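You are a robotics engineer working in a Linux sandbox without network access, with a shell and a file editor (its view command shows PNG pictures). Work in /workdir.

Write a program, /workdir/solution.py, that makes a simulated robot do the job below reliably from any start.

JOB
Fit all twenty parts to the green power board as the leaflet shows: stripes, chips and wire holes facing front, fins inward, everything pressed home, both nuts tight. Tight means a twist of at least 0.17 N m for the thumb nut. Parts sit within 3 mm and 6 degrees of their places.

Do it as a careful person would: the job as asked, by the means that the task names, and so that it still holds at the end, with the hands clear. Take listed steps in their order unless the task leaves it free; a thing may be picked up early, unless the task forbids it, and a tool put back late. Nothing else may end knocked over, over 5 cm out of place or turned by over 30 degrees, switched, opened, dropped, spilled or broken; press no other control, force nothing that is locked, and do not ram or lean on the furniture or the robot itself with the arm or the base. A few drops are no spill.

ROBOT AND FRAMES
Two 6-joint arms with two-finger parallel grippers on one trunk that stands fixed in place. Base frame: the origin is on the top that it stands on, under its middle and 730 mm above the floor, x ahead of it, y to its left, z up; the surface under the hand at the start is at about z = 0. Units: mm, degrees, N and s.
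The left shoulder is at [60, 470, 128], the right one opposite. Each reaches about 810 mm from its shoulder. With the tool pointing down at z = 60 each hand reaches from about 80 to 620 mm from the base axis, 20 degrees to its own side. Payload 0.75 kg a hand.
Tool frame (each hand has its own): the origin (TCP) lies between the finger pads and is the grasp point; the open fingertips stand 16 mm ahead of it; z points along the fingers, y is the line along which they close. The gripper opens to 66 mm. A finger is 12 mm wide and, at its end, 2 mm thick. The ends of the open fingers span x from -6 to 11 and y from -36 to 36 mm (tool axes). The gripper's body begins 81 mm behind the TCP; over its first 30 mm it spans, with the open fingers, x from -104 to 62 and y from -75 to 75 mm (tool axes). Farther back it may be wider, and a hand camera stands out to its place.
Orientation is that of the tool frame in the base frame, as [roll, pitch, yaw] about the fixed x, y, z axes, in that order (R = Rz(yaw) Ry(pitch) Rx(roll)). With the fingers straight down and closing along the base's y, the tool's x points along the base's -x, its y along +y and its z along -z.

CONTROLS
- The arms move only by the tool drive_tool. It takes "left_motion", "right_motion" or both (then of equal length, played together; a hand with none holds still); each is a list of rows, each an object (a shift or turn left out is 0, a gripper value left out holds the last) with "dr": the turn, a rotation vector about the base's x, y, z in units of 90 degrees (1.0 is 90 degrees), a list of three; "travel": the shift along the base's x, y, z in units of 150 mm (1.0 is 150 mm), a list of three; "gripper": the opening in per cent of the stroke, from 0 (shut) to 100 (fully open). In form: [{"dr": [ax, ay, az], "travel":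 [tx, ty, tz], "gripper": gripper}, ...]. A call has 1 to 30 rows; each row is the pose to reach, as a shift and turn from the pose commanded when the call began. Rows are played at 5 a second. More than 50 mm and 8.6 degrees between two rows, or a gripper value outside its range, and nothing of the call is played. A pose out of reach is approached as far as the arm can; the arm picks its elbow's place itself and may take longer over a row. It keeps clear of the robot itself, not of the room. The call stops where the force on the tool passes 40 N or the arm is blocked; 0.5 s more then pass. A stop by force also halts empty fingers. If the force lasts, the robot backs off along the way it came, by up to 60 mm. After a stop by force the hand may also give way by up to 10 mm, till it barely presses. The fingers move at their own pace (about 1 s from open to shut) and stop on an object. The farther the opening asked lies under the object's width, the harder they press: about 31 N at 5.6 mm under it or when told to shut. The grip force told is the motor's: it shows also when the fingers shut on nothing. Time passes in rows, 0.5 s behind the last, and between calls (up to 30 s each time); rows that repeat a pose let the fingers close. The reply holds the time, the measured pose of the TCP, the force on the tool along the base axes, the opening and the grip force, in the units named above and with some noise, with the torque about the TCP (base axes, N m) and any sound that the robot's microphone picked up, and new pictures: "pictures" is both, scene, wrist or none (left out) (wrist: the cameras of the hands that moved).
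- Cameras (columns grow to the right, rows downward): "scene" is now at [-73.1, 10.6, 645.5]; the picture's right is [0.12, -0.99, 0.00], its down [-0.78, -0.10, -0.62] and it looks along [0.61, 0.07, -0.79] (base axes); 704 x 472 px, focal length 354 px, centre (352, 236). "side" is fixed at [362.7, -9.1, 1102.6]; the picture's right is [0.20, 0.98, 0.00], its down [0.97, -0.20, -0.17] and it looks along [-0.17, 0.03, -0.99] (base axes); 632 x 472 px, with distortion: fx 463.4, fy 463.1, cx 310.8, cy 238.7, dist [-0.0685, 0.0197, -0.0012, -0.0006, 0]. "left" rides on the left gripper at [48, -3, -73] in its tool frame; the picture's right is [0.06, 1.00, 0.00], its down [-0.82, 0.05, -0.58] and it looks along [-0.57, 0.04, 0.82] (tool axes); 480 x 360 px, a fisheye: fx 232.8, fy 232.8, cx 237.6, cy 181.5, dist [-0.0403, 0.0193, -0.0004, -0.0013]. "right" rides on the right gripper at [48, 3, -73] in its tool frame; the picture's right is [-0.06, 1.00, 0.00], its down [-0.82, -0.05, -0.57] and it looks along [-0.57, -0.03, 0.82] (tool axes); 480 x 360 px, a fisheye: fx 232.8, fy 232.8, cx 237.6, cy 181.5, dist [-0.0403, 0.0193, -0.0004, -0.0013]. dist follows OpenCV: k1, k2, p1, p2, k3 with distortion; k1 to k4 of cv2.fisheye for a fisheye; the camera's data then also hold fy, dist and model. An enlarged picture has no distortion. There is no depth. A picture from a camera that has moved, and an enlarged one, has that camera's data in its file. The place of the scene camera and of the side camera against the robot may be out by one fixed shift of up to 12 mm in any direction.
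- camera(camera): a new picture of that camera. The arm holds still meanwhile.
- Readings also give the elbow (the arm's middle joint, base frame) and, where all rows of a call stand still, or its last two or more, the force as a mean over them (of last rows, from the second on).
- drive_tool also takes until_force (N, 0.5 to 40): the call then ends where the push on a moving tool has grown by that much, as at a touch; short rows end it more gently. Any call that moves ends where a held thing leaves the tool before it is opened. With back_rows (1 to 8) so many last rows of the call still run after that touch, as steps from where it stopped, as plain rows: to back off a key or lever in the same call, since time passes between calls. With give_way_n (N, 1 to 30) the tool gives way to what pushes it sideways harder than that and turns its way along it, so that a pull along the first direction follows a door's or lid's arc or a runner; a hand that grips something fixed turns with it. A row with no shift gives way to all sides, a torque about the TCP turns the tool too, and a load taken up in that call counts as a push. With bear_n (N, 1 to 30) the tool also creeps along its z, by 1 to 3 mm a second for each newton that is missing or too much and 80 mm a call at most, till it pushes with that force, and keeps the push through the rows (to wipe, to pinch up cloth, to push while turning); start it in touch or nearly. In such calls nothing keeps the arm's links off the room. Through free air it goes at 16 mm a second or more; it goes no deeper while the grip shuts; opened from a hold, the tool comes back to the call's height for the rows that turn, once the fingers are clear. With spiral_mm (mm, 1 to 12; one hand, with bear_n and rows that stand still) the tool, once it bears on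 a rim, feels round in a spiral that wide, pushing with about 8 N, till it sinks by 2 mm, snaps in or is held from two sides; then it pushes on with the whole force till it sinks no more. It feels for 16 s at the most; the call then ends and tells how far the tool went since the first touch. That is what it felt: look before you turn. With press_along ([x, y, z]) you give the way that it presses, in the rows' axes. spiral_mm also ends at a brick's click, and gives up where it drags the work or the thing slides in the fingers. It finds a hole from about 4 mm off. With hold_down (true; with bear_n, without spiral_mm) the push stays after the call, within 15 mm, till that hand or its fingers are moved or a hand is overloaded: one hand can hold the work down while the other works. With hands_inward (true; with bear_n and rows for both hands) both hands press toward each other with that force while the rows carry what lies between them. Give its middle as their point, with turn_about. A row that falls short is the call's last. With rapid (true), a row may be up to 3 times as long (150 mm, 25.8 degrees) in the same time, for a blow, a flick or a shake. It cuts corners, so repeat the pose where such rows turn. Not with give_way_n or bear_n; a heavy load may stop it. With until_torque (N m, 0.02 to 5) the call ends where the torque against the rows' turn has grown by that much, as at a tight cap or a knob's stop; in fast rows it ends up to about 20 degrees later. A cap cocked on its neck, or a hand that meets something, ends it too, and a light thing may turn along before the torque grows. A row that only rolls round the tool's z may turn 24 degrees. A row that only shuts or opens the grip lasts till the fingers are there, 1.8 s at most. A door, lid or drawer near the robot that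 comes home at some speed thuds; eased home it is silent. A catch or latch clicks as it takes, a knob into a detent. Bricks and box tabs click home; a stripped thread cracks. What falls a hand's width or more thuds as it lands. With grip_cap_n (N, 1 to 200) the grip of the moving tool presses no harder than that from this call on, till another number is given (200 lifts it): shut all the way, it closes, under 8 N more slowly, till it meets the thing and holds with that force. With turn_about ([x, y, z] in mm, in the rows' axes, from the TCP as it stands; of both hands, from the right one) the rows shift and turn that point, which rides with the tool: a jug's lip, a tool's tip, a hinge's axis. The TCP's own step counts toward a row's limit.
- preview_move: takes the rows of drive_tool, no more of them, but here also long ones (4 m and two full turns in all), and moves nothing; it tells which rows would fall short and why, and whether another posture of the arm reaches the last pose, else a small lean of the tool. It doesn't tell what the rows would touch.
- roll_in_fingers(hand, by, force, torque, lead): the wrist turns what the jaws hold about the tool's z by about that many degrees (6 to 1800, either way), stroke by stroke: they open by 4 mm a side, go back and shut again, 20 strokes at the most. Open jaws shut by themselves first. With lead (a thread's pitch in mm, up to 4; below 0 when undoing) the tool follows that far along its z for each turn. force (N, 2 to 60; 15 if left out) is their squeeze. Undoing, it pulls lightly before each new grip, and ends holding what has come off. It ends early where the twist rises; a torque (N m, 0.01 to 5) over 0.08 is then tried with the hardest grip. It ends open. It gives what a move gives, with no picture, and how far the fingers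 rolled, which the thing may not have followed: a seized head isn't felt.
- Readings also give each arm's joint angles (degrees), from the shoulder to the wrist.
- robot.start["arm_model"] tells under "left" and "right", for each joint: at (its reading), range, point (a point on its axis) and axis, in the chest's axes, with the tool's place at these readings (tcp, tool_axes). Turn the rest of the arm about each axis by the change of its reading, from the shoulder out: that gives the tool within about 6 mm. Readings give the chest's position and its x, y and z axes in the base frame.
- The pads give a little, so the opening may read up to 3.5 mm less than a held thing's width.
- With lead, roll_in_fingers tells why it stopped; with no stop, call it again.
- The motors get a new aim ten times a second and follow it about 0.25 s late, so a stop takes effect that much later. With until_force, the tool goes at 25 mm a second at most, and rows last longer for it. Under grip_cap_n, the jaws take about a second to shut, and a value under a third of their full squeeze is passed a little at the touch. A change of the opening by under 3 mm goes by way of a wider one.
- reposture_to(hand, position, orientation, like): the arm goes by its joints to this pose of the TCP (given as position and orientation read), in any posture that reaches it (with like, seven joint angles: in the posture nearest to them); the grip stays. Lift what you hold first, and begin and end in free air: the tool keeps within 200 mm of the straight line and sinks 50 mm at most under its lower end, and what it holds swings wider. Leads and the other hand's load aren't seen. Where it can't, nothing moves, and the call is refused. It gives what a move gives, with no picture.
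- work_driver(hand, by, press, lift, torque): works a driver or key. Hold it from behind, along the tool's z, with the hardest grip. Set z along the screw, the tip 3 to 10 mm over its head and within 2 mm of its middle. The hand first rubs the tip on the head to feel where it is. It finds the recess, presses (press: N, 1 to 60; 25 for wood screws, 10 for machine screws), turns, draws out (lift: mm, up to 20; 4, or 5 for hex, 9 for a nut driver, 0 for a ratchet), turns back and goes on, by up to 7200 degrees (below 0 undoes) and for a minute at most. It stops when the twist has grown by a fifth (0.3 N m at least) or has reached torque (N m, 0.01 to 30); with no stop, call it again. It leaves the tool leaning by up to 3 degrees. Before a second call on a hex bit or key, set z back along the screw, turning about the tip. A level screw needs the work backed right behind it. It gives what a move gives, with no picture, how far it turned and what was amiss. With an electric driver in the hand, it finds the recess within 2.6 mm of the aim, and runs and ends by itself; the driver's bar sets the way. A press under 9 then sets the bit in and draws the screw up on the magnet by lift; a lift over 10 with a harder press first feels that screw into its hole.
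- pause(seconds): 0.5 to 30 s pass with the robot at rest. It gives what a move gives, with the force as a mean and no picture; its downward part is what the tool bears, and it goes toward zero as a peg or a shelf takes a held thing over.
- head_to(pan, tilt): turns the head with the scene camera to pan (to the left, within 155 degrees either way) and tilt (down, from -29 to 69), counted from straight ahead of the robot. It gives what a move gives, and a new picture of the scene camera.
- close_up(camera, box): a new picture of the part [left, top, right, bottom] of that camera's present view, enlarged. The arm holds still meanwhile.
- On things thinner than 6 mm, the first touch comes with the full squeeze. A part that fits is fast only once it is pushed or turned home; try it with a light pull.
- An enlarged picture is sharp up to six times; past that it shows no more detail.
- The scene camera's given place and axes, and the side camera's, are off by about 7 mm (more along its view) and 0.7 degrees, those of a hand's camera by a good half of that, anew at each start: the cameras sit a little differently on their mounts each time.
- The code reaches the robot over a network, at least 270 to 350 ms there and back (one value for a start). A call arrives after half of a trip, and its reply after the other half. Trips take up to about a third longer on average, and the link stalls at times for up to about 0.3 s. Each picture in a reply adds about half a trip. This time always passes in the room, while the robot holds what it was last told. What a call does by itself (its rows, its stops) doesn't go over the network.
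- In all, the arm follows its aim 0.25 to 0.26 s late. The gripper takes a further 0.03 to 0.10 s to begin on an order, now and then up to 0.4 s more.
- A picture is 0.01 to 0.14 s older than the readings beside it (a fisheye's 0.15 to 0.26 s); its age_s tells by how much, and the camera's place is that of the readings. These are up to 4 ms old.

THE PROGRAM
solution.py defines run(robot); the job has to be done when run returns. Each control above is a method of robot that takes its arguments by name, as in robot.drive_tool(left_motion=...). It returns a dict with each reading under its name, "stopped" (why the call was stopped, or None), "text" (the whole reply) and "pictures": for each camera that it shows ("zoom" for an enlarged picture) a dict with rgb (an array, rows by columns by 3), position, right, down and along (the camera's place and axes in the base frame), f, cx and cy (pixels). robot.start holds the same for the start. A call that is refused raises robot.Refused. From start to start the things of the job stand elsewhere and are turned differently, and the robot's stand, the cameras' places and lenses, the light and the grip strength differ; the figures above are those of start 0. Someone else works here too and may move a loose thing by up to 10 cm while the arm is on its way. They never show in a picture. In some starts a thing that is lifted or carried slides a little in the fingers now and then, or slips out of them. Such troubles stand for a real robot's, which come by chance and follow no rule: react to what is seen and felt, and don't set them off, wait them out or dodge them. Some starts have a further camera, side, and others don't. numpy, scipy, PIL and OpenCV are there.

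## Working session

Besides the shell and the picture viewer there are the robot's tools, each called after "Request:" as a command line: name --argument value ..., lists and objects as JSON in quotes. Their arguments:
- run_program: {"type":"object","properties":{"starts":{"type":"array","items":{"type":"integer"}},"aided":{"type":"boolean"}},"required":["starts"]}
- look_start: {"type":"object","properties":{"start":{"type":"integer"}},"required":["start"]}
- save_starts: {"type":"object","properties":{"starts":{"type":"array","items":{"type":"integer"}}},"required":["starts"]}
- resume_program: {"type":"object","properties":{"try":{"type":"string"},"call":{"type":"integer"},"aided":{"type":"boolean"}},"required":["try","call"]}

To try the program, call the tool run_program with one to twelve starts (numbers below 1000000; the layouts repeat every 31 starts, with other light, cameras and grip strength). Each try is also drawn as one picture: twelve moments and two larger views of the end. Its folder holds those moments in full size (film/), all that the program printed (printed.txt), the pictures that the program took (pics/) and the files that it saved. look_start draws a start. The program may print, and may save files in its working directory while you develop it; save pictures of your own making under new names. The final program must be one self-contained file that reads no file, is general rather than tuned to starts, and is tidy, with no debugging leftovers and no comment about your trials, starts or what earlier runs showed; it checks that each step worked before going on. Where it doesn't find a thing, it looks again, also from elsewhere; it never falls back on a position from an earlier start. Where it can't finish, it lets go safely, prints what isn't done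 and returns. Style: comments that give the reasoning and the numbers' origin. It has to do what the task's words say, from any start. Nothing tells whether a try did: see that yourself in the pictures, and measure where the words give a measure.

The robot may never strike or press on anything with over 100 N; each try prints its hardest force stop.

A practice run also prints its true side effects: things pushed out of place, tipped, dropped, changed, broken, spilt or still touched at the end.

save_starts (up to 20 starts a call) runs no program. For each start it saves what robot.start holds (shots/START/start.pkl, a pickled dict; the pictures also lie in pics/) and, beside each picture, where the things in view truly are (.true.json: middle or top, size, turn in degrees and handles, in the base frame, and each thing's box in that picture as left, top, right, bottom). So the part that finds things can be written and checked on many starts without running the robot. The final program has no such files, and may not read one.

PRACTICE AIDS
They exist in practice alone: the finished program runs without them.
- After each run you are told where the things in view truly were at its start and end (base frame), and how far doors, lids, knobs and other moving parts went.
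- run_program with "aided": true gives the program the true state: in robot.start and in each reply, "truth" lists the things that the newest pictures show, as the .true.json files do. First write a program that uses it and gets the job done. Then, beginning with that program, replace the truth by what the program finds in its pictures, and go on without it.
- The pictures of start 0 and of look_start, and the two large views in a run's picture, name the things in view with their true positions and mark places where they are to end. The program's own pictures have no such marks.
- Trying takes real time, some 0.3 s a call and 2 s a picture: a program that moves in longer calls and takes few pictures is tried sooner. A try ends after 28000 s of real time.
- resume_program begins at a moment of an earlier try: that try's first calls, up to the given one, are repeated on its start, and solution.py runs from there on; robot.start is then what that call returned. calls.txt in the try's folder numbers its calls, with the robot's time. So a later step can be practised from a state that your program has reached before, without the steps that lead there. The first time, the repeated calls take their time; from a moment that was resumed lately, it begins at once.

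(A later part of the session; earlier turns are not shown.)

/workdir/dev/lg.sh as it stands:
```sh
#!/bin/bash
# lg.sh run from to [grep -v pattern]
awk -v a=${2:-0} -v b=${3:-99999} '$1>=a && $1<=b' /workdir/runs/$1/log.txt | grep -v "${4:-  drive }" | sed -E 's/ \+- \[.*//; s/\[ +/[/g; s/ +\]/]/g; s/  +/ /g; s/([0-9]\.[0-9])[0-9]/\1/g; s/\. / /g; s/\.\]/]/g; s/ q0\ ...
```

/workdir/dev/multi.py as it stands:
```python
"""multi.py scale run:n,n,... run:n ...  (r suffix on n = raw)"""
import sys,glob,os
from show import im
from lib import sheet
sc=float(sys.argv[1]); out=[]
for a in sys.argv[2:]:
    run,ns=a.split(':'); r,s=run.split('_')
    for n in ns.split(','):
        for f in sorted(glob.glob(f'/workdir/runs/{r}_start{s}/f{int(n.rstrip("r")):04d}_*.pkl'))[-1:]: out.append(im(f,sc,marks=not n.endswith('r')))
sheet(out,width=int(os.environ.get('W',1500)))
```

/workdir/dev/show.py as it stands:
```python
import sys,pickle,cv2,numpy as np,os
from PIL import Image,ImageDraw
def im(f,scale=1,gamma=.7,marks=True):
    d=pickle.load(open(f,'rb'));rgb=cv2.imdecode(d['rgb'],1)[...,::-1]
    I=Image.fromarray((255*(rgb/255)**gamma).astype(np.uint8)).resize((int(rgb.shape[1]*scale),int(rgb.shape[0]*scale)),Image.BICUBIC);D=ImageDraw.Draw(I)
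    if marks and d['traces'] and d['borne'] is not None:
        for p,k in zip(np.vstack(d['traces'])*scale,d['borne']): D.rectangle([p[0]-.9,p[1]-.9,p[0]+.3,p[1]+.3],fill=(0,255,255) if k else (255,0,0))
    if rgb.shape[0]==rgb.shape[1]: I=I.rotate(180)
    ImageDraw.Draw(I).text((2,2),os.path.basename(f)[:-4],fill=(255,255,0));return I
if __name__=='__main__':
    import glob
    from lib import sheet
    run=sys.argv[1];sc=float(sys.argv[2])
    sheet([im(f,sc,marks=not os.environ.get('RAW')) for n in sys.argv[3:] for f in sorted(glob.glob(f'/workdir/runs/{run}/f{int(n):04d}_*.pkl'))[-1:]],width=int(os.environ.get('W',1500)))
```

Request:
run_program --starts '[43,44,45,46,47,48,49,50,51,52,53,54]'

```text
start 43: the program ran to its end; ended at 1534 s after 941 calls; force stops 0; side effects: none; picture: runs/042_start43/film.png
truly, at the start (base frame, mm): transistor heat sink middle [325.0, 446.0, 32.0], turned -86.0 degrees; transistor heat sink middle [333.0, 315.0, 32.0], turned -86.0 degrees; cooling fan middle [403.0, 314.0, 39.0], turned 4.0 degrees; clamp bar middle [395.0, 435.0, 19.0], turned -86.0 degrees; film capacitor middle [262.0, 471.0, 24.0], turned -86.0 degrees; film capacitor middle [267.0, 402.0, 24.0], turned -86.0 degrees; large transformer middle [439.0, -227.0, 33.0], turned -78.0 degrees; small transformer middle [388.0, -361.0, 24.0], turned -78.0 degrees; ring choke middle [457.0, -313.0, 31.0], turned 12.0 degrees; relay middle [322.0, -371.0, 22.0], turned -78.0 degrees; thumb nut middle [271.0, 337.0, 22.0], turned -86.0 degrees; thumb nut middle [275.0, 278.0, 22.0], turned -86.0 degrees; striped capacitor middle [201.0, 467.0, 34.0], turned -86.0 degrees; striped capacitor middle [205.0, 404.0, 34.0], turned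 4.0 degrees; striped capacitor middle [210.0, 340.0, 34.0], turned 94.0 degrees; striped capacitor middle [214.0, 277.0, 34.0], turned -86.0 degrees
truly, at the end (base frame, mm): transistor heat sink middle [436.0, 130.0, 40.0], turned -90.0 degrees; transistor heat sink middle [384.0, 130.0, 40.0], turned 90.0 degrees; cooling fan middle [410.0, 194.0, 47.0], turned 90.0 degrees; clamp bar middle [410.0, 130.0, 68.0], turned -90.0 degrees; film capacitor middle [338.0, 170.0, 32.0], turned -90.0 degrees; film capacitor middle [338.0, 112.0, 32.0], turned -90.0 degrees; large transformer middle [422.0, 34.0, 41.0], turned -90.0 degrees; small transformer middle [348.0, 54.0, 32.0], turned 90.0 degrees; ring choke middle [434.0, -39.0, 39.0], turned -90.0 degrees; relay middle [388.0, -39.0, 30.0], turned -90.0 degrees; thumb nut middle [410.0, 160.0, 81.0], turned -162.0 degrees; thumb nut middle [410.0, 100.0, 81.0], turned -149.0 degrees; striped capacitor middle [290.0, 185.0, 42.0], turned -90.0 degrees; striped capacitor middle [290.0, 143.0, 42.0], turned -90.0 degrees; striped capacitor middle [291.0, 101.0, 42.0], turned -90.0 degrees; striped capacitor middle [289.0, 59.0, 42.0], turned -90.0 degrees
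TROUBLE 73 small transformer DROPPED on purpose
TROUBLE 253 ring choke DROPPED on purpose
TROUBLE 430 front heat sink DROPPED on purpose

start 44: the program ran to its end; ended at 1566 s after 892 calls; force stops 0; side effects: none; picture: runs/042_start44/film.png
truly, at the start (base frame, mm): transistor heat sink middle [384.0, 437.0, 32.0], turned -90.0 degrees; transistor heat sink middle [384.0, 306.0, 32.0], turned -90.0 degrees; cooling fan middle [453.0, 301.0, 39.0], turned 0.0 degrees; clamp bar middle [453.0, 422.0, 19.0], turned -90.0 degrees; film capacitor middle [323.0, 466.0, 24.0], turned -90.0 degrees; film capacitor middle [323.0, 397.0, 24.0], turned -90.0 degrees; large transformer middle [397.0, -251.0, 33.0], turned -79.0 degrees; small transformer middle [344.0, -385.0, 24.0], turned -79.0 degrees; ring choke middle [414.0, -338.0, 31.0], turned 11.0 degrees; relay middle [279.0, -394.0, 22.0], turned -79.0 degrees; thumb nut middle [323.0, 332.0, 22.0], turned -90.0 degrees; thumb nut middle [324.0, 272.0, 22.0], turned -90.0 degrees; striped capacitor middle [262.0, 466.0, 34.0], turned -90.0 degrees; striped capacitor middle [262.0, 403.0, 34.0], turned 0.0 degrees; striped capacitor middle [262.0, 339.0, 34.0], turned 90.0 degrees; striped capacitor middle [262.0, 275.0, 34.0], turned -90.0 degrees
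truly, at the end (base frame, mm): transistor heat sink middle [386.0, 80.0, 40.0], turned -90.0 degrees; transistor heat sink middle [333.0, 80.0, 40.0], turned 90.0 degrees; cooling fan middle [361.0, 145.0, 47.0], turned 90.0 degrees; clamp bar middle [361.0, 80.0, 68.0], turned -90.0 degrees; film capacitor middle [288.0, 120.0, 32.0], turned -90.0 degrees; film capacitor middle [288.0, 62.0, 32.0], turned -90.0 degrees; large transformer middle [372.0, -16.0, 41.0], turned -90.0 degrees; small transformer middle [298.0, 4.0, 32.0], turned -90.0 degrees; ring choke middle [384.0, -89.0, 39.0], turned 90.0 degrees; relay middle [338.0, -89.0, 30.0], turned -90.0 degrees; thumb nut middle [360.0, 110.0, 81.0], turned -113.0 degrees; thumb nut middle [360.0, 50.0, 81.0], turned -128.0 degrees; striped capacitor middle [240.0, 135.0, 42.0], turned -90.0 degrees; striped capacitor middle [240.0, 93.0, 42.0], turned -90.0 degrees; striped capacitor middle [241.0, 51.0, 42.0], turned -90.0 degrees; striped capacitor middle [239.0, 10.0, 42.0], turned -90.0 degrees
TROUBLE 169 terminal block DROPPED on purpose
TROUBLE 392 front heat sink DROPPED on purpose
TROUBLE 758 striped capacitor 4 DROPPED on purpose

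start 45: the program ran to its end; ended at 1556 s after 901 calls; force stops 0; side effects: none; picture: runs/042_start45/film.png
truly, at the start (base frame, mm): transistor heat sink middle [344.0, 413.0, 32.0], turned -82.0 degrees; transistor heat sink middle [363.0, 284.0, 32.0], turned -82.0 degrees; cooling fan middle [432.0, 288.0, 39.0], turned 8.0 degrees; clamp bar middle [415.0, 408.0, 19.0], turned -82.0 degrees; film capacitor middle [280.0, 433.0, 24.0], turned -82.0 degrees; film capacitor middle [290.0, 365.0, 24.0], turned -82.0 degrees; large transformer middle [374.0, -276.0, 33.0], turned -83.0 degrees; small transformer middle [312.0, -405.0, 24.0], turned -83.0 degrees; ring choke middle [385.0, -363.0, 31.0], turned 7.0 degrees; relay middle [246.0, -409.0, 22.0], turned -83.0 degrees; thumb nut middle [299.0, 301.0, 22.0], turned -82.0 degrees; thumb nut middle [308.0, 242.0, 22.0], turned -82.0 degrees; striped capacitor middle [219.0, 425.0, 34.0], turned -82.0 degrees; striped capacitor middle [228.0, 362.0, 34.0], turned 8.0 degrees; striped capacitor middle [238.0, 299.0, 34.0], turned 98.0 degrees; striped capacitor middle [247.0, 236.0, 34.0], turned -82.0 degrees
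truly, at the end (base frame, mm): transistor heat sink middle [437.0, 81.0, 40.0], turned -90.0 degrees; transistor heat sink middle [383.0, 80.0, 40.0], turned 90.0 degrees; cooling fan middle [410.0, 146.0, 47.0], turned 90.0 degrees; clamp bar middle [410.0, 79.0, 68.0], turned -90.0 degrees; film capacitor middle [338.0, 120.0, 32.0], turned 90.0 degrees; film capacitor middle [338.0, 63.0, 32.0], turned -90.0 degrees; large transformer middle [422.0, -16.0, 41.0], turned -90.0 degrees; small transformer middle [348.0, 4.0, 32.0], turned -90.0 degrees; ring choke middle [434.0, -88.0, 39.0], turned 90.0 degrees; relay middle [388.0, -88.0, 30.0], turned -90.0 degrees; thumb nut middle [410.0, 110.0, 81.0], turned -93.0 degrees; thumb nut middle [410.0, 50.0, 81.0], turned -108.0 degrees; striped capacitor middle [291.0, 135.0, 42.0], turned -90.0 degrees; striped capacitor middle [291.0, 93.0, 42.0], turned -90.0 degrees; striped capacitor middle [291.0, 51.0, 42.0], turned -90.0 degrees; striped capacitor middle [290.0, 9.0, 42.0], turned -90.0 degrees
TROUBLE 134 left film capacitor DROPPED on purpose
TROUBLE 304 large transformer DROPPED on purpose
TROUBLE 731 striped capacitor 3 DROPPED on purpose

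start 46: the program ran to its end; ended at 1609 s after 921 calls; force stops 0; side effects: none; picture: runs/042_start46/film.png
truly, at the start (base frame, mm): transistor heat sink middle [338.0, 453.0, 32.0], turned -91.0 degrees; transistor heat sink middle [336.0, 322.0, 32.0], turned -91.0 degrees; cooling fan middle [405.0, 316.0, 39.0], turned -1.0 degrees; clamp bar middle [407.0, 437.0, 19.0], turned -91.0 degrees; film capacitor middle [278.0, 483.0, 24.0], turned -91.0 degrees; film capacitor middle [277.0, 414.0, 24.0], turned -91.0 degrees; large transformer middle [375.0, -220.0, 33.0], turned -91.0 degrees; small transformer middle [295.0, -339.0, 24.0], turned -91.0 degrees; ring choke middle [374.0, -308.0, 31.0], turned -1.0 degrees; relay middle [229.0, -334.0, 22.0], turned -91.0 degrees; thumb nut middle [276.0, 350.0, 22.0], turned -91.0 degrees; thumb nut middle [275.0, 290.0, 22.0], turned -91.0 degrees; striped capacitor middle [217.0, 485.0, 34.0], turned -91.0 degrees; striped capacitor middle [216.0, 421.0, 34.0], turned -1.0 degrees; striped capacitor middle [215.0, 358.0, 34.0], turned 89.0 degrees; striped capacitor middle [214.0, 294.0, 34.0], turned -91.0 degrees
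truly, at the end (base frame, mm): transistor heat sink middle [437.0, 130.0, 40.0], turned -90.0 degrees; transistor heat sink middle [384.0, 130.0, 40.0], turned 90.0 degrees; cooling fan middle [411.0, 195.0, 47.0], turned 90.0 degrees; clamp bar middle [411.0, 130.0, 68.0], turned -90.0 degrees; film capacitor middle [338.0, 170.0, 32.0], turned -90.0 degrees; film capacitor middle [338.0, 112.0, 32.0], turned -90.0 degrees; large transformer middle [422.0, 34.0, 41.0], turned 90.0 degrees; small transformer middle [348.0, 54.0, 32.0], turned -90.0 degrees; ring choke middle [434.0, -39.0, 39.0], turned -90.0 degrees; relay middle [388.0, -39.0, 30.0], turned -90.0 degrees; thumb nut middle [410.0, 160.0, 81.0], turned -94.0 degrees; thumb nut middle [410.0, 100.0, 81.0], turned -138.0 degrees; striped capacitor middle [290.0, 185.0, 42.0], turned -90.0 degrees; striped capacitor middle [290.0, 143.0, 42.0], turned -90.0 degrees; striped capacitor middle [290.0, 101.0, 42.0], turned -90.0 degrees; striped capacitor middle [290.0, 59.0, 42.0], turned -90.0 degrees
TROUBLE 168 terminal block DROPPED on purpose
TROUBLE 306 ring choke DROPPED on purpose
TROUBLE 382 large transformer DROPPED on purpose

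start 47: the program ran to its end; ended at 2026 s after 1171 calls; force stops 0; side effects: none; picture: runs/042_start47/film.png
truly, at the start (base frame, mm): transistor heat sink middle [313.0, 416.0, 32.0], turned -74.0 degrees; transistor heat sink middle [350.0, 290.0, 32.0], turned -74.0 degrees; cooling fan middle [418.0, 304.0, 39.0], turned 16.0 degrees; clamp bar middle [384.0, 420.0, 19.0], turned -74.0 degrees; film capacitor middle [246.0, 427.0, 24.0], turned -74.0 degrees; film capacitor middle [266.0, 360.0, 24.0], turned -74.0 degrees; large transformer middle [348.0, -252.0, 33.0], turned -83.0 degrees; small transformer middle [285.0, -381.0, 24.0], turned -83.0 degrees; ring choke middle [358.0, -339.0, 31.0], turned 7.0 degrees; relay middle [219.0, -385.0, 22.0], turned -83.0 degrees; thumb nut middle [284.0, 298.0, 22.0], turned -74.0 degrees; thumb nut middle [301.0, 241.0, 22.0], turned -74.0 degrees; striped capacitor middle [187.0, 410.0, 34.0], turned -74.0 degrees; striped capacitor middle [205.0, 349.0, 34.0], turned 16.0 degrees; striped capacitor middle [223.0, 288.0, 34.0], turned 106.0 degrees; striped capacitor middle [241.0, 227.0, 34.0], turned -74.0 degrees
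truly, at the end (base frame, mm): transistor heat sink middle [437.0, 80.0, 40.0], turned -90.0 degrees; transistor heat sink middle [383.0, 80.0, 40.0], turned 90.0 degrees; cooling fan middle [410.0, 145.0, 47.0], turned 90.0 degrees; clamp bar middle [410.0, 81.0, 68.0], turned -92.0 degrees; film capacitor middle [338.0, 120.0, 32.0], turned -90.0 degrees; film capacitor middle [338.0, 62.0, 32.0], turned -90.0 degrees; large transformer middle [422.0, -16.0, 41.0], turned -90.0 degrees; small transformer middle [348.0, 4.0, 32.0], turned -90.0 degrees; ring choke middle [434.0, -89.0, 39.0], turned 90.0 degrees; relay middle [388.0, -89.0, 30.0], turned -90.0 degrees; thumb nut middle [410.0, 110.0, 81.0], turned -143.0 degrees; thumb nut middle [410.0, 50.0, 81.0], turned -127.0 degrees; striped capacitor middle [290.0, 135.0, 42.0], turned -90.0 degrees; striped capacitor middle [290.0, 93.0, 42.0], turned -90.0 degrees; striped capacitor middle [290.0, 51.0, 42.0], turned -90.0 degrees; striped capacitor middle [290.0, 9.0, 42.0], turned -90.0 degrees
TROUBLE 250 large transformer DROPPED on purpose
TROUBLE 344 rear heat sink DROPPED on purpose
TROUBLE 467 clamp bar DROPPED on purpose
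TROUBLE 494 clamp bar the fingers did not get down to it
TROUBLE 523 clamp bar the fingers did not get down to it
TROUBLE 553 clamp bar the fingers did not get down to it
TROUBLE 583 clamp bar the fingers did not get down to it
TROUBLE 612 clamp bar the fingers did not get down to it
TROUBLE 643 clamp bar the fingers did not get it
TROUBLE 672 clamp bar the fingers did not get it

start 48: the program ran to its end; ended at 1743 s after 1034 calls; force stops 0; side effects: none; picture: runs/042_start48/film.png
truly, at the start (base frame, mm): transistor heat sink middle [338.0, 404.0, 32.0], turned -101.0 degrees; transistor heat sink middle [314.0, 275.0, 32.0], turned -101.0 degrees; cooling fan middle [381.0, 257.0, 39.0], turned -11.0 degrees; clamp bar middle [403.0, 376.0, 19.0], turned -101.0 degrees; film capacitor middle [284.0, 444.0, 24.0], turned -101.0 degrees; film capacitor middle [271.0, 376.0, 24.0], turned -101.0 degrees; large transformer middle [293.0, -237.0, 33.0], turned -87.0 degrees; small transformer middle [221.0, -361.0, 24.0], turned -87.0 degrees; ring choke middle [297.0, -325.0, 31.0], turned 3.0 degrees; relay middle [155.0, -361.0, 22.0], turned -87.0 degrees; thumb nut middle [259.0, 313.0, 22.0], turned -101.0 degrees; thumb nut middle [248.0, 254.0, 22.0], turned -101.0 degrees; striped capacitor middle [224.0, 456.0, 34.0], turned -101.0 degrees; striped capacitor middle [212.0, 394.0, 34.0], turned -11.0 degrees; striped capacitor middle [201.0, 331.0, 34.0], turned 79.0 degrees; striped capacitor middle [189.0, 268.0, 34.0], turned -101.0 degrees
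truly, at the end (base frame, mm): transistor heat sink middle [386.0, 79.0, 40.0], turned -90.0 degrees; transistor heat sink middle [333.0, 80.0, 40.0], turned 90.0 degrees; cooling fan middle [360.0, 144.0, 47.0], turned 90.0 degrees; clamp bar middle [361.0, 79.0, 68.0], turned -90.0 degrees; film capacitor middle [288.0, 62.0, 32.0], turned 90.0 degrees; film capacitor middle [288.0, 120.0, 32.0], turned 90.0 degrees; large transformer middle [372.0, -16.0, 41.0], turned -90.0 degrees; small transformer middle [298.0, 4.0, 32.0], turned -90.0 degrees; ring choke middle [384.0, -89.0, 39.0], turned 90.0 degrees; relay middle [338.0, -89.0, 30.0], turned -90.0 degrees; thumb nut middle [360.0, 110.0, 81.0], turned -156.0 degrees; thumb nut middle [360.0, 50.0, 81.0], turned -115.0 degrees; striped capacitor middle [240.0, 135.0, 42.0], turned -90.0 degrees; striped capacitor middle [240.0, 93.0, 42.0], turned -90.0 degrees; striped capacitor middle [240.0, 51.0, 42.0], turned -90.0 degrees; striped capacitor middle [240.0, 9.0, 42.0], turned -90.0 degrees
TROUBLE 170 terminal block DROPPED on purpose
TROUBLE 194 terminal block it lies another way round
TROUBLE 269 ring choke DROPPED on purpose
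TROUBLE 439 front heat sink DROPPED on purpose

start 49: the program ran to its end; ended at 1770 s after 1033 calls; force stops 0; side effects: none; picture: runs/042_start49/film.png
truly, at the start (base frame, mm): transistor heat sink middle [340.0, 470.0, 32.0], turned -81.0 degrees; transistor heat sink middle [359.0, 341.0, 32.0], turned -81.0 degrees; cooling fan middle [429.0, 346.0, 39.0], turned 9.0 degrees; clamp bar middle [411.0, 465.0, 19.0], turned -81.0 degrees; film capacitor middle [276.0, 490.0, 24.0], turned -81.0 degrees; film capacitor middle [286.0, 422.0, 24.0], turned -81.0 degrees; large transformer middle [420.0, -245.0, 33.0], turned -93.0 degrees; small transformer middle [337.0, -362.0, 24.0], turned -93.0 degrees; ring choke middle [416.0, -333.0, 31.0], turned -3.0 degrees; relay middle [271.0, -356.0, 22.0], turned -93.0 degrees; thumb nut middle [296.0, 358.0, 22.0], turned -81.0 degrees; thumb nut middle [305.0, 299.0, 22.0], turned -81.0 degrees; striped capacitor middle [215.0, 482.0, 34.0], turned -81.0 degrees; striped capacitor middle [224.0, 419.0, 34.0], turned 9.0 degrees; striped capacitor middle [234.0, 356.0, 34.0], turned 99.0 degrees; striped capacitor middle [244.0, 293.0, 34.0], turned -81.0 degrees
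truly, at the end (base frame, mm): transistor heat sink middle [437.0, 130.0, 40.0], turned -90.0 degrees; transistor heat sink middle [383.0, 130.0, 40.0], turned 90.0 degrees; cooling fan middle [410.0, 195.0, 47.0], turned 90.0 degrees; clamp bar middle [410.0, 130.0, 68.0], turned -90.0 degrees; film capacitor middle [338.0, 170.0, 32.0], turned -90.0 degrees; film capacitor middle [338.0, 112.0, 32.0], turned -90.0 degrees; large transformer middle [422.0, 34.0, 41.0], turned -90.0 degrees; small transformer middle [348.0, 54.0, 32.0], turned -90.0 degrees; ring choke middle [434.0, -39.0, 39.0], turned 90.0 degrees; relay middle [388.0, -40.0, 30.0], turned -90.0 degrees; thumb nut middle [410.0, 160.0, 81.0], turned 86.0 degrees; thumb nut middle [410.0, 100.0, 81.0], turned -99.0 degrees; striped capacitor middle [290.0, 185.0, 42.0], turned -90.0 degrees; striped capacitor middle [290.0, 143.0, 42.0], turned -90.0 degrees; striped capacitor middle [291.0, 101.0, 42.0], turned -90.0 degrees; striped capacitor middle [290.0, 59.0, 42.0], turned -90.0 degrees
TROUBLE 72 small transformer DROPPED on purpose
TROUBLE 102 small transformer it is not where it was
TROUBLE 386 rear heat sink DROPPED on purpose
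TROUBLE 432 rear heat sink the fingers did not get it
TROUBLE 469 rear heat sink the fingers did not get it
TROUBLE 701 left thumb nut DROPPED on purpose

start 50: the program ran to its end; ended at 2063 s after 1216 calls; force stops 0; side effects: none; picture: runs/042_start50/film.png
truly, at the start (base frame, mm): transistor heat sink middle [318.0, 415.0, 32.0], turned -95.0 degrees; transistor heat sink middle [305.0, 284.0, 32.0], turned -95.0 degrees; cooling fan middle [374.0, 272.0, 39.0], turned -5.0 degrees; clamp bar middle [385.0, 393.0, 19.0], turned -95.0 degrees; film capacitor middle [260.0, 449.0, 24.0], turned -95.0 degrees; film capacitor middle [254.0, 380.0, 24.0], turned -95.0 degrees; large transformer middle [342.0, -265.0, 33.0], turned -71.0 degrees; small transformer middle [307.0, -404.0, 24.0], turned -71.0 degrees; ring choke middle [370.0, -348.0, 31.0], turned 19.0 degrees; relay middle [243.0, -422.0, 22.0], turned -71.0 degrees; thumb nut middle [248.0, 316.0, 22.0], turned -95.0 degrees; thumb nut middle [242.0, 257.0, 22.0], turned -95.0 degrees; striped capacitor middle [199.0, 456.0, 34.0], turned -95.0 degrees; striped capacitor middle [193.0, 393.0, 34.0], turned -5.0 degrees; striped capacitor middle [187.0, 329.0, 34.0], turned 85.0 degrees; striped capacitor middle [181.0, 266.0, 34.0], turned -95.0 degrees
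truly, at the end (base frame, mm): transistor heat sink middle [387.0, 80.0, 40.0], turned -90.0 degrees; transistor heat sink middle [333.0, 80.0, 40.0], turned 90.0 degrees; cooling fan middle [359.0, 144.0, 47.0], turned 90.0 degrees; clamp bar middle [359.0, 80.0, 68.0], turned -90.0 degrees; film capacitor middle [288.0, 120.0, 32.0], turned -90.0 degrees; film capacitor middle [288.0, 62.0, 32.0], turned -90.0 degrees; large transformer middle [372.0, -16.0, 41.0], turned -90.0 degrees; small transformer middle [298.0, 4.0, 32.0], turned -90.0 degrees; ring choke middle [384.0, -89.0, 39.0], turned 90.0 degrees; relay middle [338.0, -89.0, 30.0], turned -90.0 degrees; thumb nut middle [360.0, 110.0, 81.0], turned -66.0 degrees; thumb nut middle [360.0, 50.0, 81.0], turned -148.0 degrees; striped capacitor middle [240.0, 135.0, 42.0], turned -90.0 degrees; striped capacitor middle [240.0, 93.0, 42.0], turned -90.0 degrees; striped capacitor middle [240.0, 51.0, 42.0], turned -90.0 degrees; striped capacitor middle [241.0, 9.0, 42.0], turned -90.0 degrees
TROUBLE 162 terminal block DROPPED on purpose
TROUBLE 358 rear heat sink DROPPED on purpose
TROUBLE 459 front heat sink DROPPED on purpose
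TROUBLE 482 front heat sink it lies another way round
TROUBLE 679 left thumb nut it is not where it was
TROUBLE 1014 red card it would not go in
TROUBLE 1102 red card it is held the wrong way round

start 51: the program ran to its end; ended at 2742 s after 1466 calls; force stops 1, the hardest at 40 N; side effects: none; picture: runs/042_start51/film.png
truly, at the start (base frame, mm): transistor heat sink middle [321.0, 436.0, 32.0], turned -88.0 degrees; transistor heat sink middle [325.0, 305.0, 32.0], turned -88.0 degrees; cooling fan middle [394.0, 302.0, 39.0], turned 2.0 degrees; clamp bar middle [391.0, 423.0, 19.0], turned -88.0 degrees; film capacitor middle [260.0, 463.0, 24.0], turned -88.0 degrees; film capacitor middle [262.0, 394.0, 24.0], turned -88.0 degrees; large transformer middle [418.0, -290.0, 33.0], turned -95.0 degrees; small transformer middle [331.0, -404.0, 24.0], turned -95.0 degrees; ring choke middle [411.0, -378.0, 31.0], turned -5.0 degrees; relay middle [266.0, -395.0, 22.0], turned -95.0 degrees; thumb nut middle [264.0, 330.0, 22.0], turned -88.0 degrees; thumb nut middle [266.0, 270.0, 22.0], turned -88.0 degrees; striped capacitor middle [198.0, 462.0, 34.0], turned -88.0 degrees; striped capacitor middle [200.0, 399.0, 34.0], turned 2.0 degrees; striped capacitor middle [202.0, 335.0, 34.0], turned 92.0 degrees; striped capacitor middle [204.0, 271.0, 34.0], turned -88.0 degrees
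truly, at the end (base frame, mm): transistor heat sink middle [387.0, 80.0, 40.0], turned -90.0 degrees; transistor heat sink middle [334.0, 80.0, 40.0], turned 90.0 degrees; cooling fan middle [359.0, 145.0, 47.0], turned -91.0 degrees; clamp bar middle [360.0, 80.0, 68.0], turned -90.0 degrees; film capacitor middle [288.0, 120.0, 32.0], turned -90.0 degrees; film capacitor middle [288.0, 62.0, 32.0], turned -90.0 degrees; large transformer middle [372.0, -16.0, 41.0], turned -90.0 degrees; small transformer middle [298.0, 4.0, 32.0], turned -90.0 degrees; ring choke middle [384.0, -89.0, 39.0], turned 90.0 degrees; relay middle [338.0, -89.0, 30.0], turned -90.0 degrees; thumb nut middle [360.0, 110.0, 81.0], turned -144.0 degrees; thumb nut middle [360.0, 50.0, 81.0], turned -131.0 degrees; striped capacitor middle [240.0, 135.0, 42.0], turned -90.0 degrees; striped capacitor middle [239.0, 93.0, 42.0], turned -90.0 degrees; striped capacitor middle [239.0, 50.0, 42.0], turned -90.0 degrees; striped capacitor middle [240.0, 8.0, 42.0], turned -90.0 degrees
TROUBLE 213 ring choke DROPPED on purpose
TROUBLE 346 fan DROPPED on purpose
TROUBLE 754 striped capacitor 3 DROPPED on purpose
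TROUBLE 781 striped capacitor 3 it lies another way round
TROUBLE 788 striped capacitor 3 it lies another way round
TROUBLE 825 striped capacitor 3 it is not seen in the fingers
TROUBLE 859 striped capacitor 3 it lies another way round
TROUBLE 1119 blue card it would not go in
TROUBLE 1204 blue card it is held the wrong way round
TROUBLE 1242 blue card the fingers did not get it
TROUBLE 1274 blue card the fingers did not get it
TROUBLE 1305 blue card the fingers did not get it
TROUBLE 1335 blue card the fingers did not get it
TROUBLE 1366 blue card the fingers did not get it

start 52: the program ran to its end; ended at 1231 s after 626 calls; force stops 0; side effects: none; picture: runs/042_start52/film.png
truly, at the start (base frame, mm): transistor heat sink middle [364.0, 466.0, 32.0], turned -90.0 degrees; transistor heat sink middle [365.0, 335.0, 32.0], turned -90.0 degrees; cooling fan middle [434.0, 330.0, 39.0], turned 0.0 degrees; clamp bar middle [433.0, 451.0, 19.0], turned -90.0 degrees; film capacitor middle [303.0, 495.0, 24.0], turned -90.0 degrees; film capacitor middle [304.0, 426.0, 24.0], turned -90.0 degrees; large transformer middle [321.0, -200.0, 33.0], turned -64.0 degrees; small transformer middle [304.0, -343.0, 24.0], turned -64.0 degrees; ring choke middle [360.0, -279.0, 31.0], turned 26.0 degrees; relay middle [243.0, -369.0, 22.0], turned -64.0 degrees; thumb nut middle [304.0, 362.0, 22.0], turned -90.0 degrees; thumb nut middle [304.0, 302.0, 22.0], turned -90.0 degrees; striped capacitor middle [242.0, 496.0, 34.0], turned -90.0 degrees; striped capacitor middle [242.0, 432.0, 34.0], turned 0.0 degrees; striped capacitor middle [243.0, 369.0, 34.0], turned 90.0 degrees; striped capacitor middle [243.0, 305.0, 34.0], turned -90.0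 degrees
truly, at the end (base frame, mm): transistor heat sink middle [437.0, 130.0, 40.0], turned -90.0 degrees; transistor heat sink middle [385.0, 74.0, 51.0], turned 87.0 degrees; cooling fan middle [410.0, 194.0, 47.0], turned 90.0 degrees; clamp bar middle [433.0, 451.0, 19.0], turned -90.0 degrees; film capacitor middle [338.0, 170.0, 32.0], turned -90.0 degrees; film capacitor middle [338.0, 112.0, 32.0], turned -90.0 degrees; large transformer middle [422.0, 34.0, 41.0], turned -90.0 degrees; small transformer middle [348.0, 54.0, 32.0], turned -89.0 degrees; ring choke middle [434.0, -39.0, 39.0], turned -91.0 degrees; relay middle [388.0, -39.0, 30.0], turned -90.0 degrees; thumb nut middle [304.0, 362.0, 22.0], turned -90.0 degrees; thumb nut middle [304.0, 302.0, 22.0], turned -90.0 degrees; striped capacitor middle [242.0, 496.0, 34.0], turned -90.0 degrees; striped capacitor middle [242.0, 432.0, 34.0], turned 0.0 degrees; striped capacitor middle [243.0, 369.0, 34.0], turned 90.0 degrees; striped capacitor middle [243.0, 305.0, 34.0], turned -90.0 degrees
TROUBLE 218 ring choke DROPPED on purpose
TROUBLE 389 front heat sink DROPPED on purpose
TROUBLE 407 front heat sink no grip reaches it
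TROUBLE 425 front heat sink no grip reaches it
TROUBLE 443 front heat sink no grip reaches it
TROUBLE 461 front heat sink no grip reaches it
TROUBLE 479 front heat sink no grip reaches it
TROUBLE 497 front heat sink no grip reaches it
TROUBLE 515 front heat sink no grip reaches it
TROUBLE 533 front heat sink no grip reaches it
TROUBLE 551 front heat sink no grip reaches it
TROUBLE 569 front heat sink no grip reaches it
TROUBLE 587 front heat sink no grip reaches it
TROUBLE 605 front heat sink no grip reaches it
TROUBLE 623 front heat sink no grip reaches it
Stopped: front heat sink: no grip reaches it
Not fitted: front heat sink, clamp bar, right thumb nut, left thumb nut, striped capacitor 1, striped capacitor 2, striped capacitor 3, striped capacitor 4, red card, blue card

start 53: the program ran to its end; ended at 1679 s after 999 calls; force stops 0; side effects: none; picture: runs/042_start53/film.png
truly, at the start (base frame, mm): transistor heat sink middle [354.0, 413.0, 32.0], turned -96.0 degrees; transistor heat sink middle [340.0, 283.0, 32.0], turned -96.0 degrees; cooling fan middle [408.0, 270.0, 39.0], turned -6.0 degrees; clamp bar middle [421.0, 390.0, 19.0], turned -96.0 degrees; film capacitor middle [297.0, 449.0, 24.0], turned -96.0 degrees; film capacitor middle [290.0, 380.0, 24.0], turned -96.0 degrees; large transformer middle [313.0, -278.0, 33.0], turned -76.0 degrees; small transformer middle [267.0, -414.0, 24.0], turned -76.0 degrees; ring choke middle [335.0, -363.0, 31.0], turned 14.0 degrees; relay middle [203.0, -427.0, 22.0], turned -76.0 degrees; thumb nut middle [283.0, 316.0, 22.0], turned -96.0 degrees; thumb nut middle [276.0, 256.0, 22.0], turned -96.0 degrees; striped capacitor middle [237.0, 456.0, 34.0], turned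 -96.0 degrees; striped capacitor middle [230.0, 393.0, 34.0], turned -6.0 degrees; striped capacitor middle [223.0, 330.0, 34.0], turned 84.0 degrees; striped capacitor middle [216.0, 266.0, 34.0], turned -96.0 degrees
truly, at the end (base frame, mm): transistor heat sink middle [386.0, 80.0, 40.0], turned -90.0 degrees; transistor heat sink middle [334.0, 80.0, 40.0], turned 90.0 degrees; cooling fan middle [359.0, 145.0, 47.0], turned -90.0 degrees; clamp bar middle [360.0, 79.0, 68.0], turned -90.0 degrees; film capacitor middle [288.0, 120.0, 32.0], turned -90.0 degrees; film capacitor middle [288.0, 62.0, 32.0], turned -90.0 degrees; large transformer middle [372.0, -16.0, 41.0], turned 90.0 degrees; small transformer middle [298.0, 4.0, 32.0], turned -90.0 degrees; ring choke middle [384.0, -89.0, 39.0], turned 90.0 degrees; relay middle [338.0, -89.0, 30.0], turned -90.0 degrees; thumb nut middle [360.0, 110.0, 81.0], turned -89.0 degrees; thumb nut middle [360.0, 50.0, 81.0], turned -92.0 degrees; striped capacitor middle [240.0, 134.0, 42.0], turned -90.0 degrees; striped capacitor middle [240.0, 93.0, 42.0], turned -90.0 degrees; striped capacitor middle [240.0, 51.0, 42.0], turned -90.0 degrees; striped capacitor middle [240.0, 9.0, 42.0], turned -90.0 degrees
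TROUBLE 194 fuse DROPPED on purpose
TROUBLE 296 large transformer DROPPED on purpose
TROUBLE 377 fan DROPPED on purpose
TROUBLE 482 fan it would not go in

start 54: the program ran to its end; ended at 1796 s after 1016 calls; force stops 0; side effects: pb cap3 on the floor; picture: runs/042_start54/film.png
truly, at the start (base frame, mm): transistor heat sink middle [335.0, 425.0, 32.0], turned -84.0 degrees; transistor heat sink middle [347.0, 295.0, 32.0], turned -84.0 degrees; cooling fan middle [417.0, 296.0, 39.0], turned 6.0 degrees; clamp bar middle [405.0, 416.0, 19.0], turned -84.0 degrees; film capacitor middle [272.0, 448.0, 24.0], turned -84.0 degrees; film capacitor middle [278.0, 379.0, 24.0], turned -84.0 degrees; large transformer middle [467.0, -240.0, 33.0], turned -89.0 degrees; small transformer middle [391.0, -363.0, 24.0], turned -89.0 degrees; ring choke middle [469.0, -328.0, 31.0], turned 1.0 degrees; relay middle [325.0, -361.0, 22.0], turned -89.0 degrees; thumb nut middle [284.0, 315.0, 22.0], turned -84.0 degrees; thumb nut middle [290.0, 256.0, 22.0], turned -84.0 degrees; striped capacitor middle [211.0, 443.0, 34.0], turned -84.0 degrees; striped capacitor middle [217.0, 380.0, 34.0], turned 6.0 degrees; striped capacitor middle [223.0, 317.0, 34.0], turned 96.0 degrees; striped capacitor middle [229.0, 253.0, 34.0], turned -84.0 degrees
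truly, at the end (base frame, mm): transistor heat sink middle [436.0, 80.0, 40.0], turned -90.0 degrees; transistor heat sink middle [383.0, 80.0, 40.0], turned 90.0 degrees; cooling fan middle [410.0, 145.0, 47.0], turned 90.0 degrees; clamp bar middle [410.0, 79.0, 68.0], turned -90.0 degrees; film capacitor middle [338.0, 120.0, 32.0], turned -90.0 degrees; film capacitor middle [338.0, 62.0, 32.0], turned -90.0 degrees; large transformer middle [422.0, -16.0, 41.0], turned -90.0 degrees; small transformer middle [348.0, 4.0, 32.0], turned -90.0 degrees; ring choke middle [434.0, -89.0, 39.0], turned 90.0 degrees; relay middle [388.0, -89.0, 30.0], turned -90.0 degrees; thumb nut middle [410.0, 110.0, 81.0], turned -96.0 degrees; thumb nut middle [410.0, 50.0, 81.0], turned -81.0 degrees; striped capacitor middle [211.0, 443.0, 34.0], turned -84.0 degrees; striped capacitor middle [217.0, 380.0, 34.0], turned 6.0 degrees; striped capacitor middle [223.0, 317.0, 34.0], turned 96.0 degrees; striped capacitor middle [-13.0, 23.0, -715.0], turned 58.0 degrees
TROUBLE 213 ring choke DROPPED on purpose
TROUBLE 257 ring choke the fingers did not get it
TROUBLE 410 rear heat sink DROPPED on purpose
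TROUBLE 745 striped capacitor 1 DROPPED on purpose
TROUBLE 765 striped capacitor 1 out of reach
TROUBLE 785 striped capacitor 1 out of reach
TROUBLE 805 striped capacitor 1 out of reach
TROUBLE 825 striped capacitor 1 out of reach
TROUBLE 845 striped capacitor 1 out of reach
TROUBLE 865 striped capacitor 1 out of reach
TROUBLE 885 striped capacitor 1 out of reach
TROUBLE 908 striped capacitor 1 out of reach
TROUBLE 928 striped capacitor 1 out of reach
TROUBLE 948 striped capacitor 1 out of reach
TROUBLE 971 striped capacitor 1 out of reach
TROUBLE 997 striped capacitor 1 out of reach
TROUBLE 1014 striped capacitor 1 out of reach
Stopped: striped capacitor 1: out of reach
Not fitted: striped capacitor 1, striped capacitor 2, striped capacitor 3, striped capacitor 4, red card, blue card
```

```bash
cd /workdir; grep -n "GRIP red\|GRIP blue" runs/042_start50/log.txt runs/042_start51/log.txt | cut -c1-200; W=170 dev/lg.sh 042_start50 945 1016 "zzz" | grep -v "moved\|fit bearings\|repos" | cut -c1-170 | head -120
```

```text
runs/042_start50/log.txt:1619:942 1598s GRIP red card [('right', 0.3, 5, [-2, 0, 20, 0, 0, 90])]
runs/042_start50/log.txt:1807:1040 1776s GRIP red card [('right', 2.4, 39.6, [0, 0, 18, 127, 0, 127]), ('left', 4.6, 5, [-2, 0, 20, -6, -6, -90])]
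runs/042_start50/log.txt:1952:1129 1916s GRIP red card [('left', 3.3, 39.6, [0, 0, 18, 127, 0, 127]), ('right', 3.6, 5, [-2, 0, 20, 0, 0, 90])]
runs/042_start50/log.txt:2045:1181 2007s GRIP blue card [('right', 0.0, 5, [-2, 0, 20, 0, 0, 90])]
runs/042_start51/log.txt:1766:1020 1954s GRIP red card [('right', 0.6, 5, [-2, 0, 20, 0, 0, 90])]
runs/042_start51/log.txt:1825:1050 2009s GRIP blue card [('right', 0.0, 5, [-2, 0, 20, 0, 0, 90])]
runs/042_start51/log.txt:2000:1146 2185s GRIP blue card [('right', 1.9, 51.6, [0, 0, 9, 127, 0, 127]), ('left', 4.7, 5, [-2, 0, 20, -12, -12, -89])]
runs/042_start51/log.txt:2133:1230 2335s GRIP blue card [('left', 3.3, 51.6, [0, 0, 27, 0, 90, 0]), ('right', 3.6, 5, [-2, 0, 20, 0, 0, 90])]
runs/042_start51/log.txt:2171:1263 2390s GRIP blue card [('left', 2.4, 51.6, [0, 0, 27, 0, 90, 0]), ('right', 3.6, 5, [-2, 0, 20, 0, 0, 90])]
runs/042_start51/log.txt:2207:1294 2443s GRIP blue card [('left', 3.0, 51.6, [0, 0, 27, 0, 90, 0]), ('right', 3.6, 5, [-2, 0, 20, 0, 0, 90])]
runs/042_start51/log.txt:2243:1324 2495s GRIP blue card [('left', 1.8, 51.6, [0, 0, 9, 0, 105, 0]), ('right', 3.0, 5, [-2, 0, 20, 0, 0, 90])]
runs/042_start51/log.txt:2279:1355 2547s GRIP blue card [('left', 2.2, 51.6, [0, 0, 27, 0, 90, 0]), ('right', 3.6, 5, [-2, 0, 20, 0, 0, 90])]
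runs/042_start51/log.txt:2321:1395 2608s GRIP blue card [('left', 4.3, 44, [0, 0, 14, 62, 80, 80]), ('right', 2.2, 51.6, [1, 0, 19, 0, -135, 0]), ('left', 2.9, 5, [-2, 0, 20, -12, -12, -89])]
945 1610s drive r 14 [286.6, -343.5, 128.4] F [0.9, 0.1, 2.0] o 19.2 0.0 
946 1611s drive r 3 [286.8, -343.1, 92.5] F [1.2, 0.1, 3.3] o 19.2 0.0 
947 1611s fit part q.9 119 [0.0 -0.3 -0.0 -0 -0.1 -0.0] 
948 1614s drive r 5 [285.8, -342.5, 61.5] F [0.8, 0.8, 3.9] o 19.2 0.1 
949 1614s fit part q.9 130 [0.0 -0.0 -0.0 0.0 -0.1 -0.0] 
950 1616s drive r 3 [286.1, -343.4, 50.8] F [1.5, 1.3, 3.6] o 19.2 0.1 
951 1617s drive r 1 [286.1, -343.5, 49.5] F [1.2, 0.8, 4.0] o 4.0 33.2 
951 1617s shut [-0.4 -0.0 1.4 -0.1 0.0 -0.0] width 5 4.0
952 1622s drive r 18 [282.7, -345.7, 62.6] F [1.3, 0.6, -4.4] o 4.0 33.0 
953 1623s drive r 4 [285.6, -343.9, 72.1] F [-0.2, 1.3, -4.9] o 4.0 33.1 
954 1623s fit stayed q.7 217 [-5.3 -1.6 0.4 -0.6 1.7 -1.1] 
955 1626s drive r 6 [286.1, -343.6, 153.9] F [1.0, 0.1, -4.5] o 4.0 32.8 
956 1632s drive r 25 [268.1, -97.0, 150.9] F [-4.1, -8.0, -2.0] o 4.0 32.8 
957 1633s drive r 4 [267.0, -76.5, 151.0] F [-4.5, -8.5, -2.7] o 4.0 33.0 
958 1635s drive r 4 [265.5, -76.0, 98.1] F [0.7, 2.1, 3.1] o 4.0 32.7 
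960 1635s fit part q.7 224 [-0.0 0.0 0.6 0.5 -0.0 0.3] 
960 1635s hold [0.4 0.0 -0.8 0.5 -0.0 0.3]
961 1638s drive r 3 [265.8, -75.9, 82.5] F [-2.7, -3.4, 1.0] o 4.0 33.5 
963 1638s fit part q.7 227 [0 0.0 0.0 -0.1 -0.5 0.0] 
963 1638s hold [0.4 0.0 -0.8 0.3 -0.6 0.4]
964 1640s drive r 2 [267.8, -75.2, 80.5] F [0.8, 0.4, 2.5] o 4.0 33.1 
965 1641s drive r 2 [267.4, -75.5, 79.4] F [-1.5, -5.8, -0.8] o 4.0 32.8 
966 1642s drive r 2 [266.3, -74.8, 79.6] F [-0.2, 1.0, -1.7] o 4.0 33.3 
967 1644s drive r 3 [266.3, -72.7, 74.0] F [0.6, 1.8, 6.1] o 4.0 32.4 
967 1644s sink [-0.3 2.2 6.4 0.0 -0.1 0.1] [0.6 1.8 6.1]
968 1645s drive r 3 [266.6, -72.1, 73.7] F [0.2, 1.3, 16.8] o 4.0 32.7 
968 1645s sink [0.0 3.0 6.2 0.4 -0.2 0.1] [0.2 1.3 16.8]
969 1662s drive r 3 {'bear_n': 15, 'spiral_mm': 3, 'press_along': [0, 0, -1]} [266.0, -71.2, 71.2] F [-2.1, -5.6, 8.1] o 4.0 32.6 the right tool went since the first touc
970 1663s SPIRAL 4.05272367704793
971 1665s drive r 3 [266.4, -70.9, 71.0] F [-0.2, 4.5, 14.6] o 4.0 33.3 
971 1665s sink [-0.0 4.4 3.6 0.8 -0.3 -0.2] [-0.2 4.5 14.6]
972 1667s drive r 6 [266.5, -71.0, 70.9] F [0.2, 0.0, 24.1] o 4.0 33.0 
972 1667s pressed 12 3.54110268108005 [0.3 0.4 23.5] 
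973 1669s drive r 4 [266.3, -72.2, 70.1] F [1.4, -1.3, 27.1] o 4.0 32.9 
973 1669s pressed 18 2.72095867488953 [1.3 -1.0 28] 
974 1670s drive r 5 [266.5, -74.5, 68.1] F [-0.7, -6.9, 27.9] o 4.0 33.3 
974 1670s pressed 25 0.620263419976078 [-0.2 -5.7 27.6] 
974 1670s RETRY
975 1673s drive r 7 [267.2, -73.2, 86.5] F [0.2, 0.3, -3.9] o 4.0 33.2 
977 1673s fit part q.6 179 [-1.7 -0.9 0.2 2.4 -0.4 0.5] 
977 1673s fit part q.6 174 [-2.2 -0.9 1.1 2.4 -4.8 0.3] 
977 1673s fit part q.7 175 [-2.2 -0.9 1.1 2.4 -5.1 0.3] 
977 1673s fit part q.6 178 [-3.3 -1.0 1.7 2.5 -7.2 0.2] 
977 1673s hold [-1.3 -0.8 -0.5 2.7 -1.1 0.9]
978 1676s drive r 2 [265.9, -74.2, 85.6] F [-4.3, -7.5, -1.9] o 4.0 33.2 
979 1677s drive r 2 [266.4, -76.7, 82.9] F [1.7, 3.7, -1.1] o 4.0 33.1 
981 1677s fit part q.6 190 [-0.2 -0.1 0.3 0.3 1.2 -0.0] 
981 1677s fit part q.6 185 [-1.5 -0.2 1.9 0.3 -0.2 -0.1] 
981 1677s fit part q.6 186 [-1.6 -0.2 2.4 0.3 -0.0 -0.1] 
981 1677s fit part q.6 185 [-1.7 -0.2 1.8 0.2 0.9 -0.1] 
981 1677s hold [-1.5 -0.9 -0.1 3.0 0.0 0.8]
982 1679s drive r 2 [265.3, -76.9, 78.5] F [4.2, 8.5, -1.3] o 4.0 33.0 
983 1681s drive r 3 [265.5, -76.1, 74.1] F [0.0, 1.5, 9.0] o 4.0 32.9 
983 1681s sink [-0.4 1.1 6.2 0.5 -0.0 0.0] [0 1.5 9]
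984 1682s drive r 3 [266.2, -75.6, 73.9] F [0.9, 3.0, 17.7] o 4.0 33.4 
984 1682s sink [0.4 1.7 6.1 0.6 -0.3 -0.4] [0.9 3 17.7]
985 1700s drive r 3 {'bear_n': 15, 'spiral_mm': 4, 'press_along': [0, 0, -1]} [268.8, -76.2, 66.7] F [0.0, 5.0, 13.2] o 4.0 33.1 the right tool went since the first touch
986 1701s SPIRAL -1.136553261549298
987 1704s drive r 9 [268.5, -77.5, 66.0] F [0.3, 0.8, 19.9] o 4.0 32.9 
987 1704s pressed 12 -1.885639355184966 [1.0 1.2 19.6] 
988 1705s drive r 4 [268.3, -78.4, 65.3] F [-1.5, -2.6, 20.3] o 4.0 33.1 
988 1705s pressed 18 -2.504695477791455 [-0.3 -2.3 20.4] 
989 1707s drive r 5 [268.4, -79.3, 64.4] F [0.5, 0.9, 25.4] o 4.0 32.8 
989 1707s pressed 25 -3.45160800572094 [1.1 0.6 25.5] 
989 1707s RETRY
990 1710s drive r 8 [268.2, -79.9, 87.8] F [0.1, 0.1, -4.8] o 4.0 33.1 
992 1710s fit part q.6 186 [-1.1 -0.1 0.9 -0.2 -0.9 0.2] 
992 1710s fit part q.6 186 [-1.5 -0.1 1.7 -0.2 -0.3 0.2] 
992 1710s fit part q.6 190 [-0.1 -0.0 -0.4 -0.1 -0.0 0.3] 
992 1710s fit part q.6 185 [-1.6 -0.1 2.0 -0.3 -0.2 0.2] 
992 1710s hold [-2.6 -1.0 0.6 2.8 -0.8 1.1]
993 1712s drive r 2 [267.0, -79.3, 87.1] F [-4.0, -8.5, -1.1] o 4.0 33.0 
995 1712s fit part q.6 189 [-0.0 0.0 0.1 -0.1 0 -0.0] 
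995 1712s fit part q.6 189 [-0.4 -0.0 0.8 -0.0 0.4 0.0] 
995 1712s fit part q.6 190 [-0.4 -0.0 1.0 -0.1 0.3 -0] 
995 1712s fit part q.5 191 [-0.0 0.0 0.1 -0.1 0.0 -0.0] 
995 1712s hold [-2.6 -1.0 0.7 2.7 -0.8 1.1]
996 1715s drive r 2 [266.1, -77.9, 82.6] F [0.5, 1.3, 3.6] o 4.0 32.8 
997 1716s drive r 3 [265.2, -77.2, 75.4] F [-0.5, 0.4, 2.6] o 4.0 32.6 
997 1716s sink [-0.6 1.0 6.1 -0.0 0.2 0.3] [-0.5 0.4 2.6]
998 1718s drive r 3 [265.9, -76.8, 73.4] F [0.1, 1.7, 17.8] o 4.0 32.9 
998 1718s sink [0.2 1.6 4.2 0.3 0.1 -0.0] [0.1 1.7 17.8]
999 1720s drive r 6 [267.5, -78.3, 64.4] F [1.1, -3.6, 12.9] o 4.0 33.2 
999 1720s pressed 12 -4.875208027110435 [1.4 -0.9 12.7] 
1000 1722s drive r 4 [267.4, -79.0, 63.8] F [2.6, 2.2, 22.8] o 4.0 33.4 
1000 1722s pressed 18 -5.47590481083762 [3.5 1.8 22.7] 
1001 1723s drive r 5 [267.4, -79.3, 63.5] F [2.9, 1.3, 27.0] o 4.0 33.1 
1001 1723s pressed 25 -5.78863833796988 [3.3 2.3 25.2] 
1001 1723s RETRY
1002 1726s drive r 8 [267.0, -79.8, 87.7] F [-0.6, 0.8, -5.2] o 4.0 32.0 
1004 1726s fit part q.6 189 [0.2 0.0 -0.4 0.0 1.5 0.4] 
1004 1726s fit part q.6 192 [0.4 0.1 -0.8 0.2 0.9 0.4] 
1004 1726s fit part q.6 190 [0.4 0.1 -0.8 0.1 1.1 0.4] 
1004 1726s fit part q.6 187 [0.5 0.1 -0.9 0.1 1.0 0.4] 
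1004 1726s hold [-2.4 -0.9 0.4 2.8 0.7 1.5]
1005 1728s drive r 2 [265.8, -78.4, 82.8] F [5.5, 8.6, 0.0] o 4.0 32.9 
1007 1728s fit part q.6 189 [0.0 -0.0 -0.1 0.0 0.1 0.0] 
1007 1728s fit part q.5 193 [0.8 0.0 -1.7 0.0 -1.5 -0.0] 
1007 1728s fit part q.5 191 [1.1 0.0 -2.3 0.0 -2.0 -0.0] 
1007 1728s fit part q.5 190 [0.4 0.0 -0.7 -0.0 -0.8 -0.0] 
1007 1728s hold [-2.3 -1.0 0.2 2.8 0.9 1.6]
1008 1731s drive r 2 [266.0, -77.8, 79.9] F [4.4, 8.2, 0.2] o 4.0 32.4 
1009 1733s drive r 3 [265.7, -78.0, 73.4] F [1.0, 0.6, 5.9] o 4.0 33.2 
1009 1733s sink [-0.0 0.6 5.0 0.1 -0.1 0.2] [1 0.6 5.9]
1010 1734s drive r 3 [266.0, -77.3, 72.8] F [2.6, 1.3, 16.5] o 4.0 32.4 
1010 1734s sink [0.3 1.5 4.5 0.5 -0.2 -0.0] [2.6 1.3 16.5]
1011 1736s drive r 6 [267.0, -79.9, 63.2] F [4.1, 4.1, 16.2] o 4.0 33.0 
1011 1736s pressed 12 -5.01902331143697 [4.1 4.4 17.2] 
1012 1738s drive r 4 [267.0, -80.0, 63.2] F [4.8, 6.1, 20.1] o 4.0 32.7 
1012 1738s pressed 18 -5.05452355631967 [3.9 4.5 19.2] 
1013 1740s drive r 5 [266.9, -80.1, 63.2] F [3.7, 3.9, 25.2] o 4.0 33.1 
1013 1740s pressed 25 -5.06696185751899 [3.3 3.9 24.2] 
1013 1740s RETRY
1014 1742s drive r 8 [266.4, -80.3, 88.1] F [-0.6, 0.4, -4.8] o 4.0 33.0 
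1014 1742s TROUBLE red card it would not go in
1015 1744s drive r 5 [266.5, -79.7, 155.4] F [0.6, 0.4, -5.1] o 4.0 33.0 
1016 1748s drive r 17 [135.4, -177.4, 151.9] F [2.3, 7.5, 0.9] o 4.0 33.1 
```

```bash
cd /workdir/dev; python multi.py 1.0 042_50:963,977,981,992,1007,1007r
```

```text
(no output)
```

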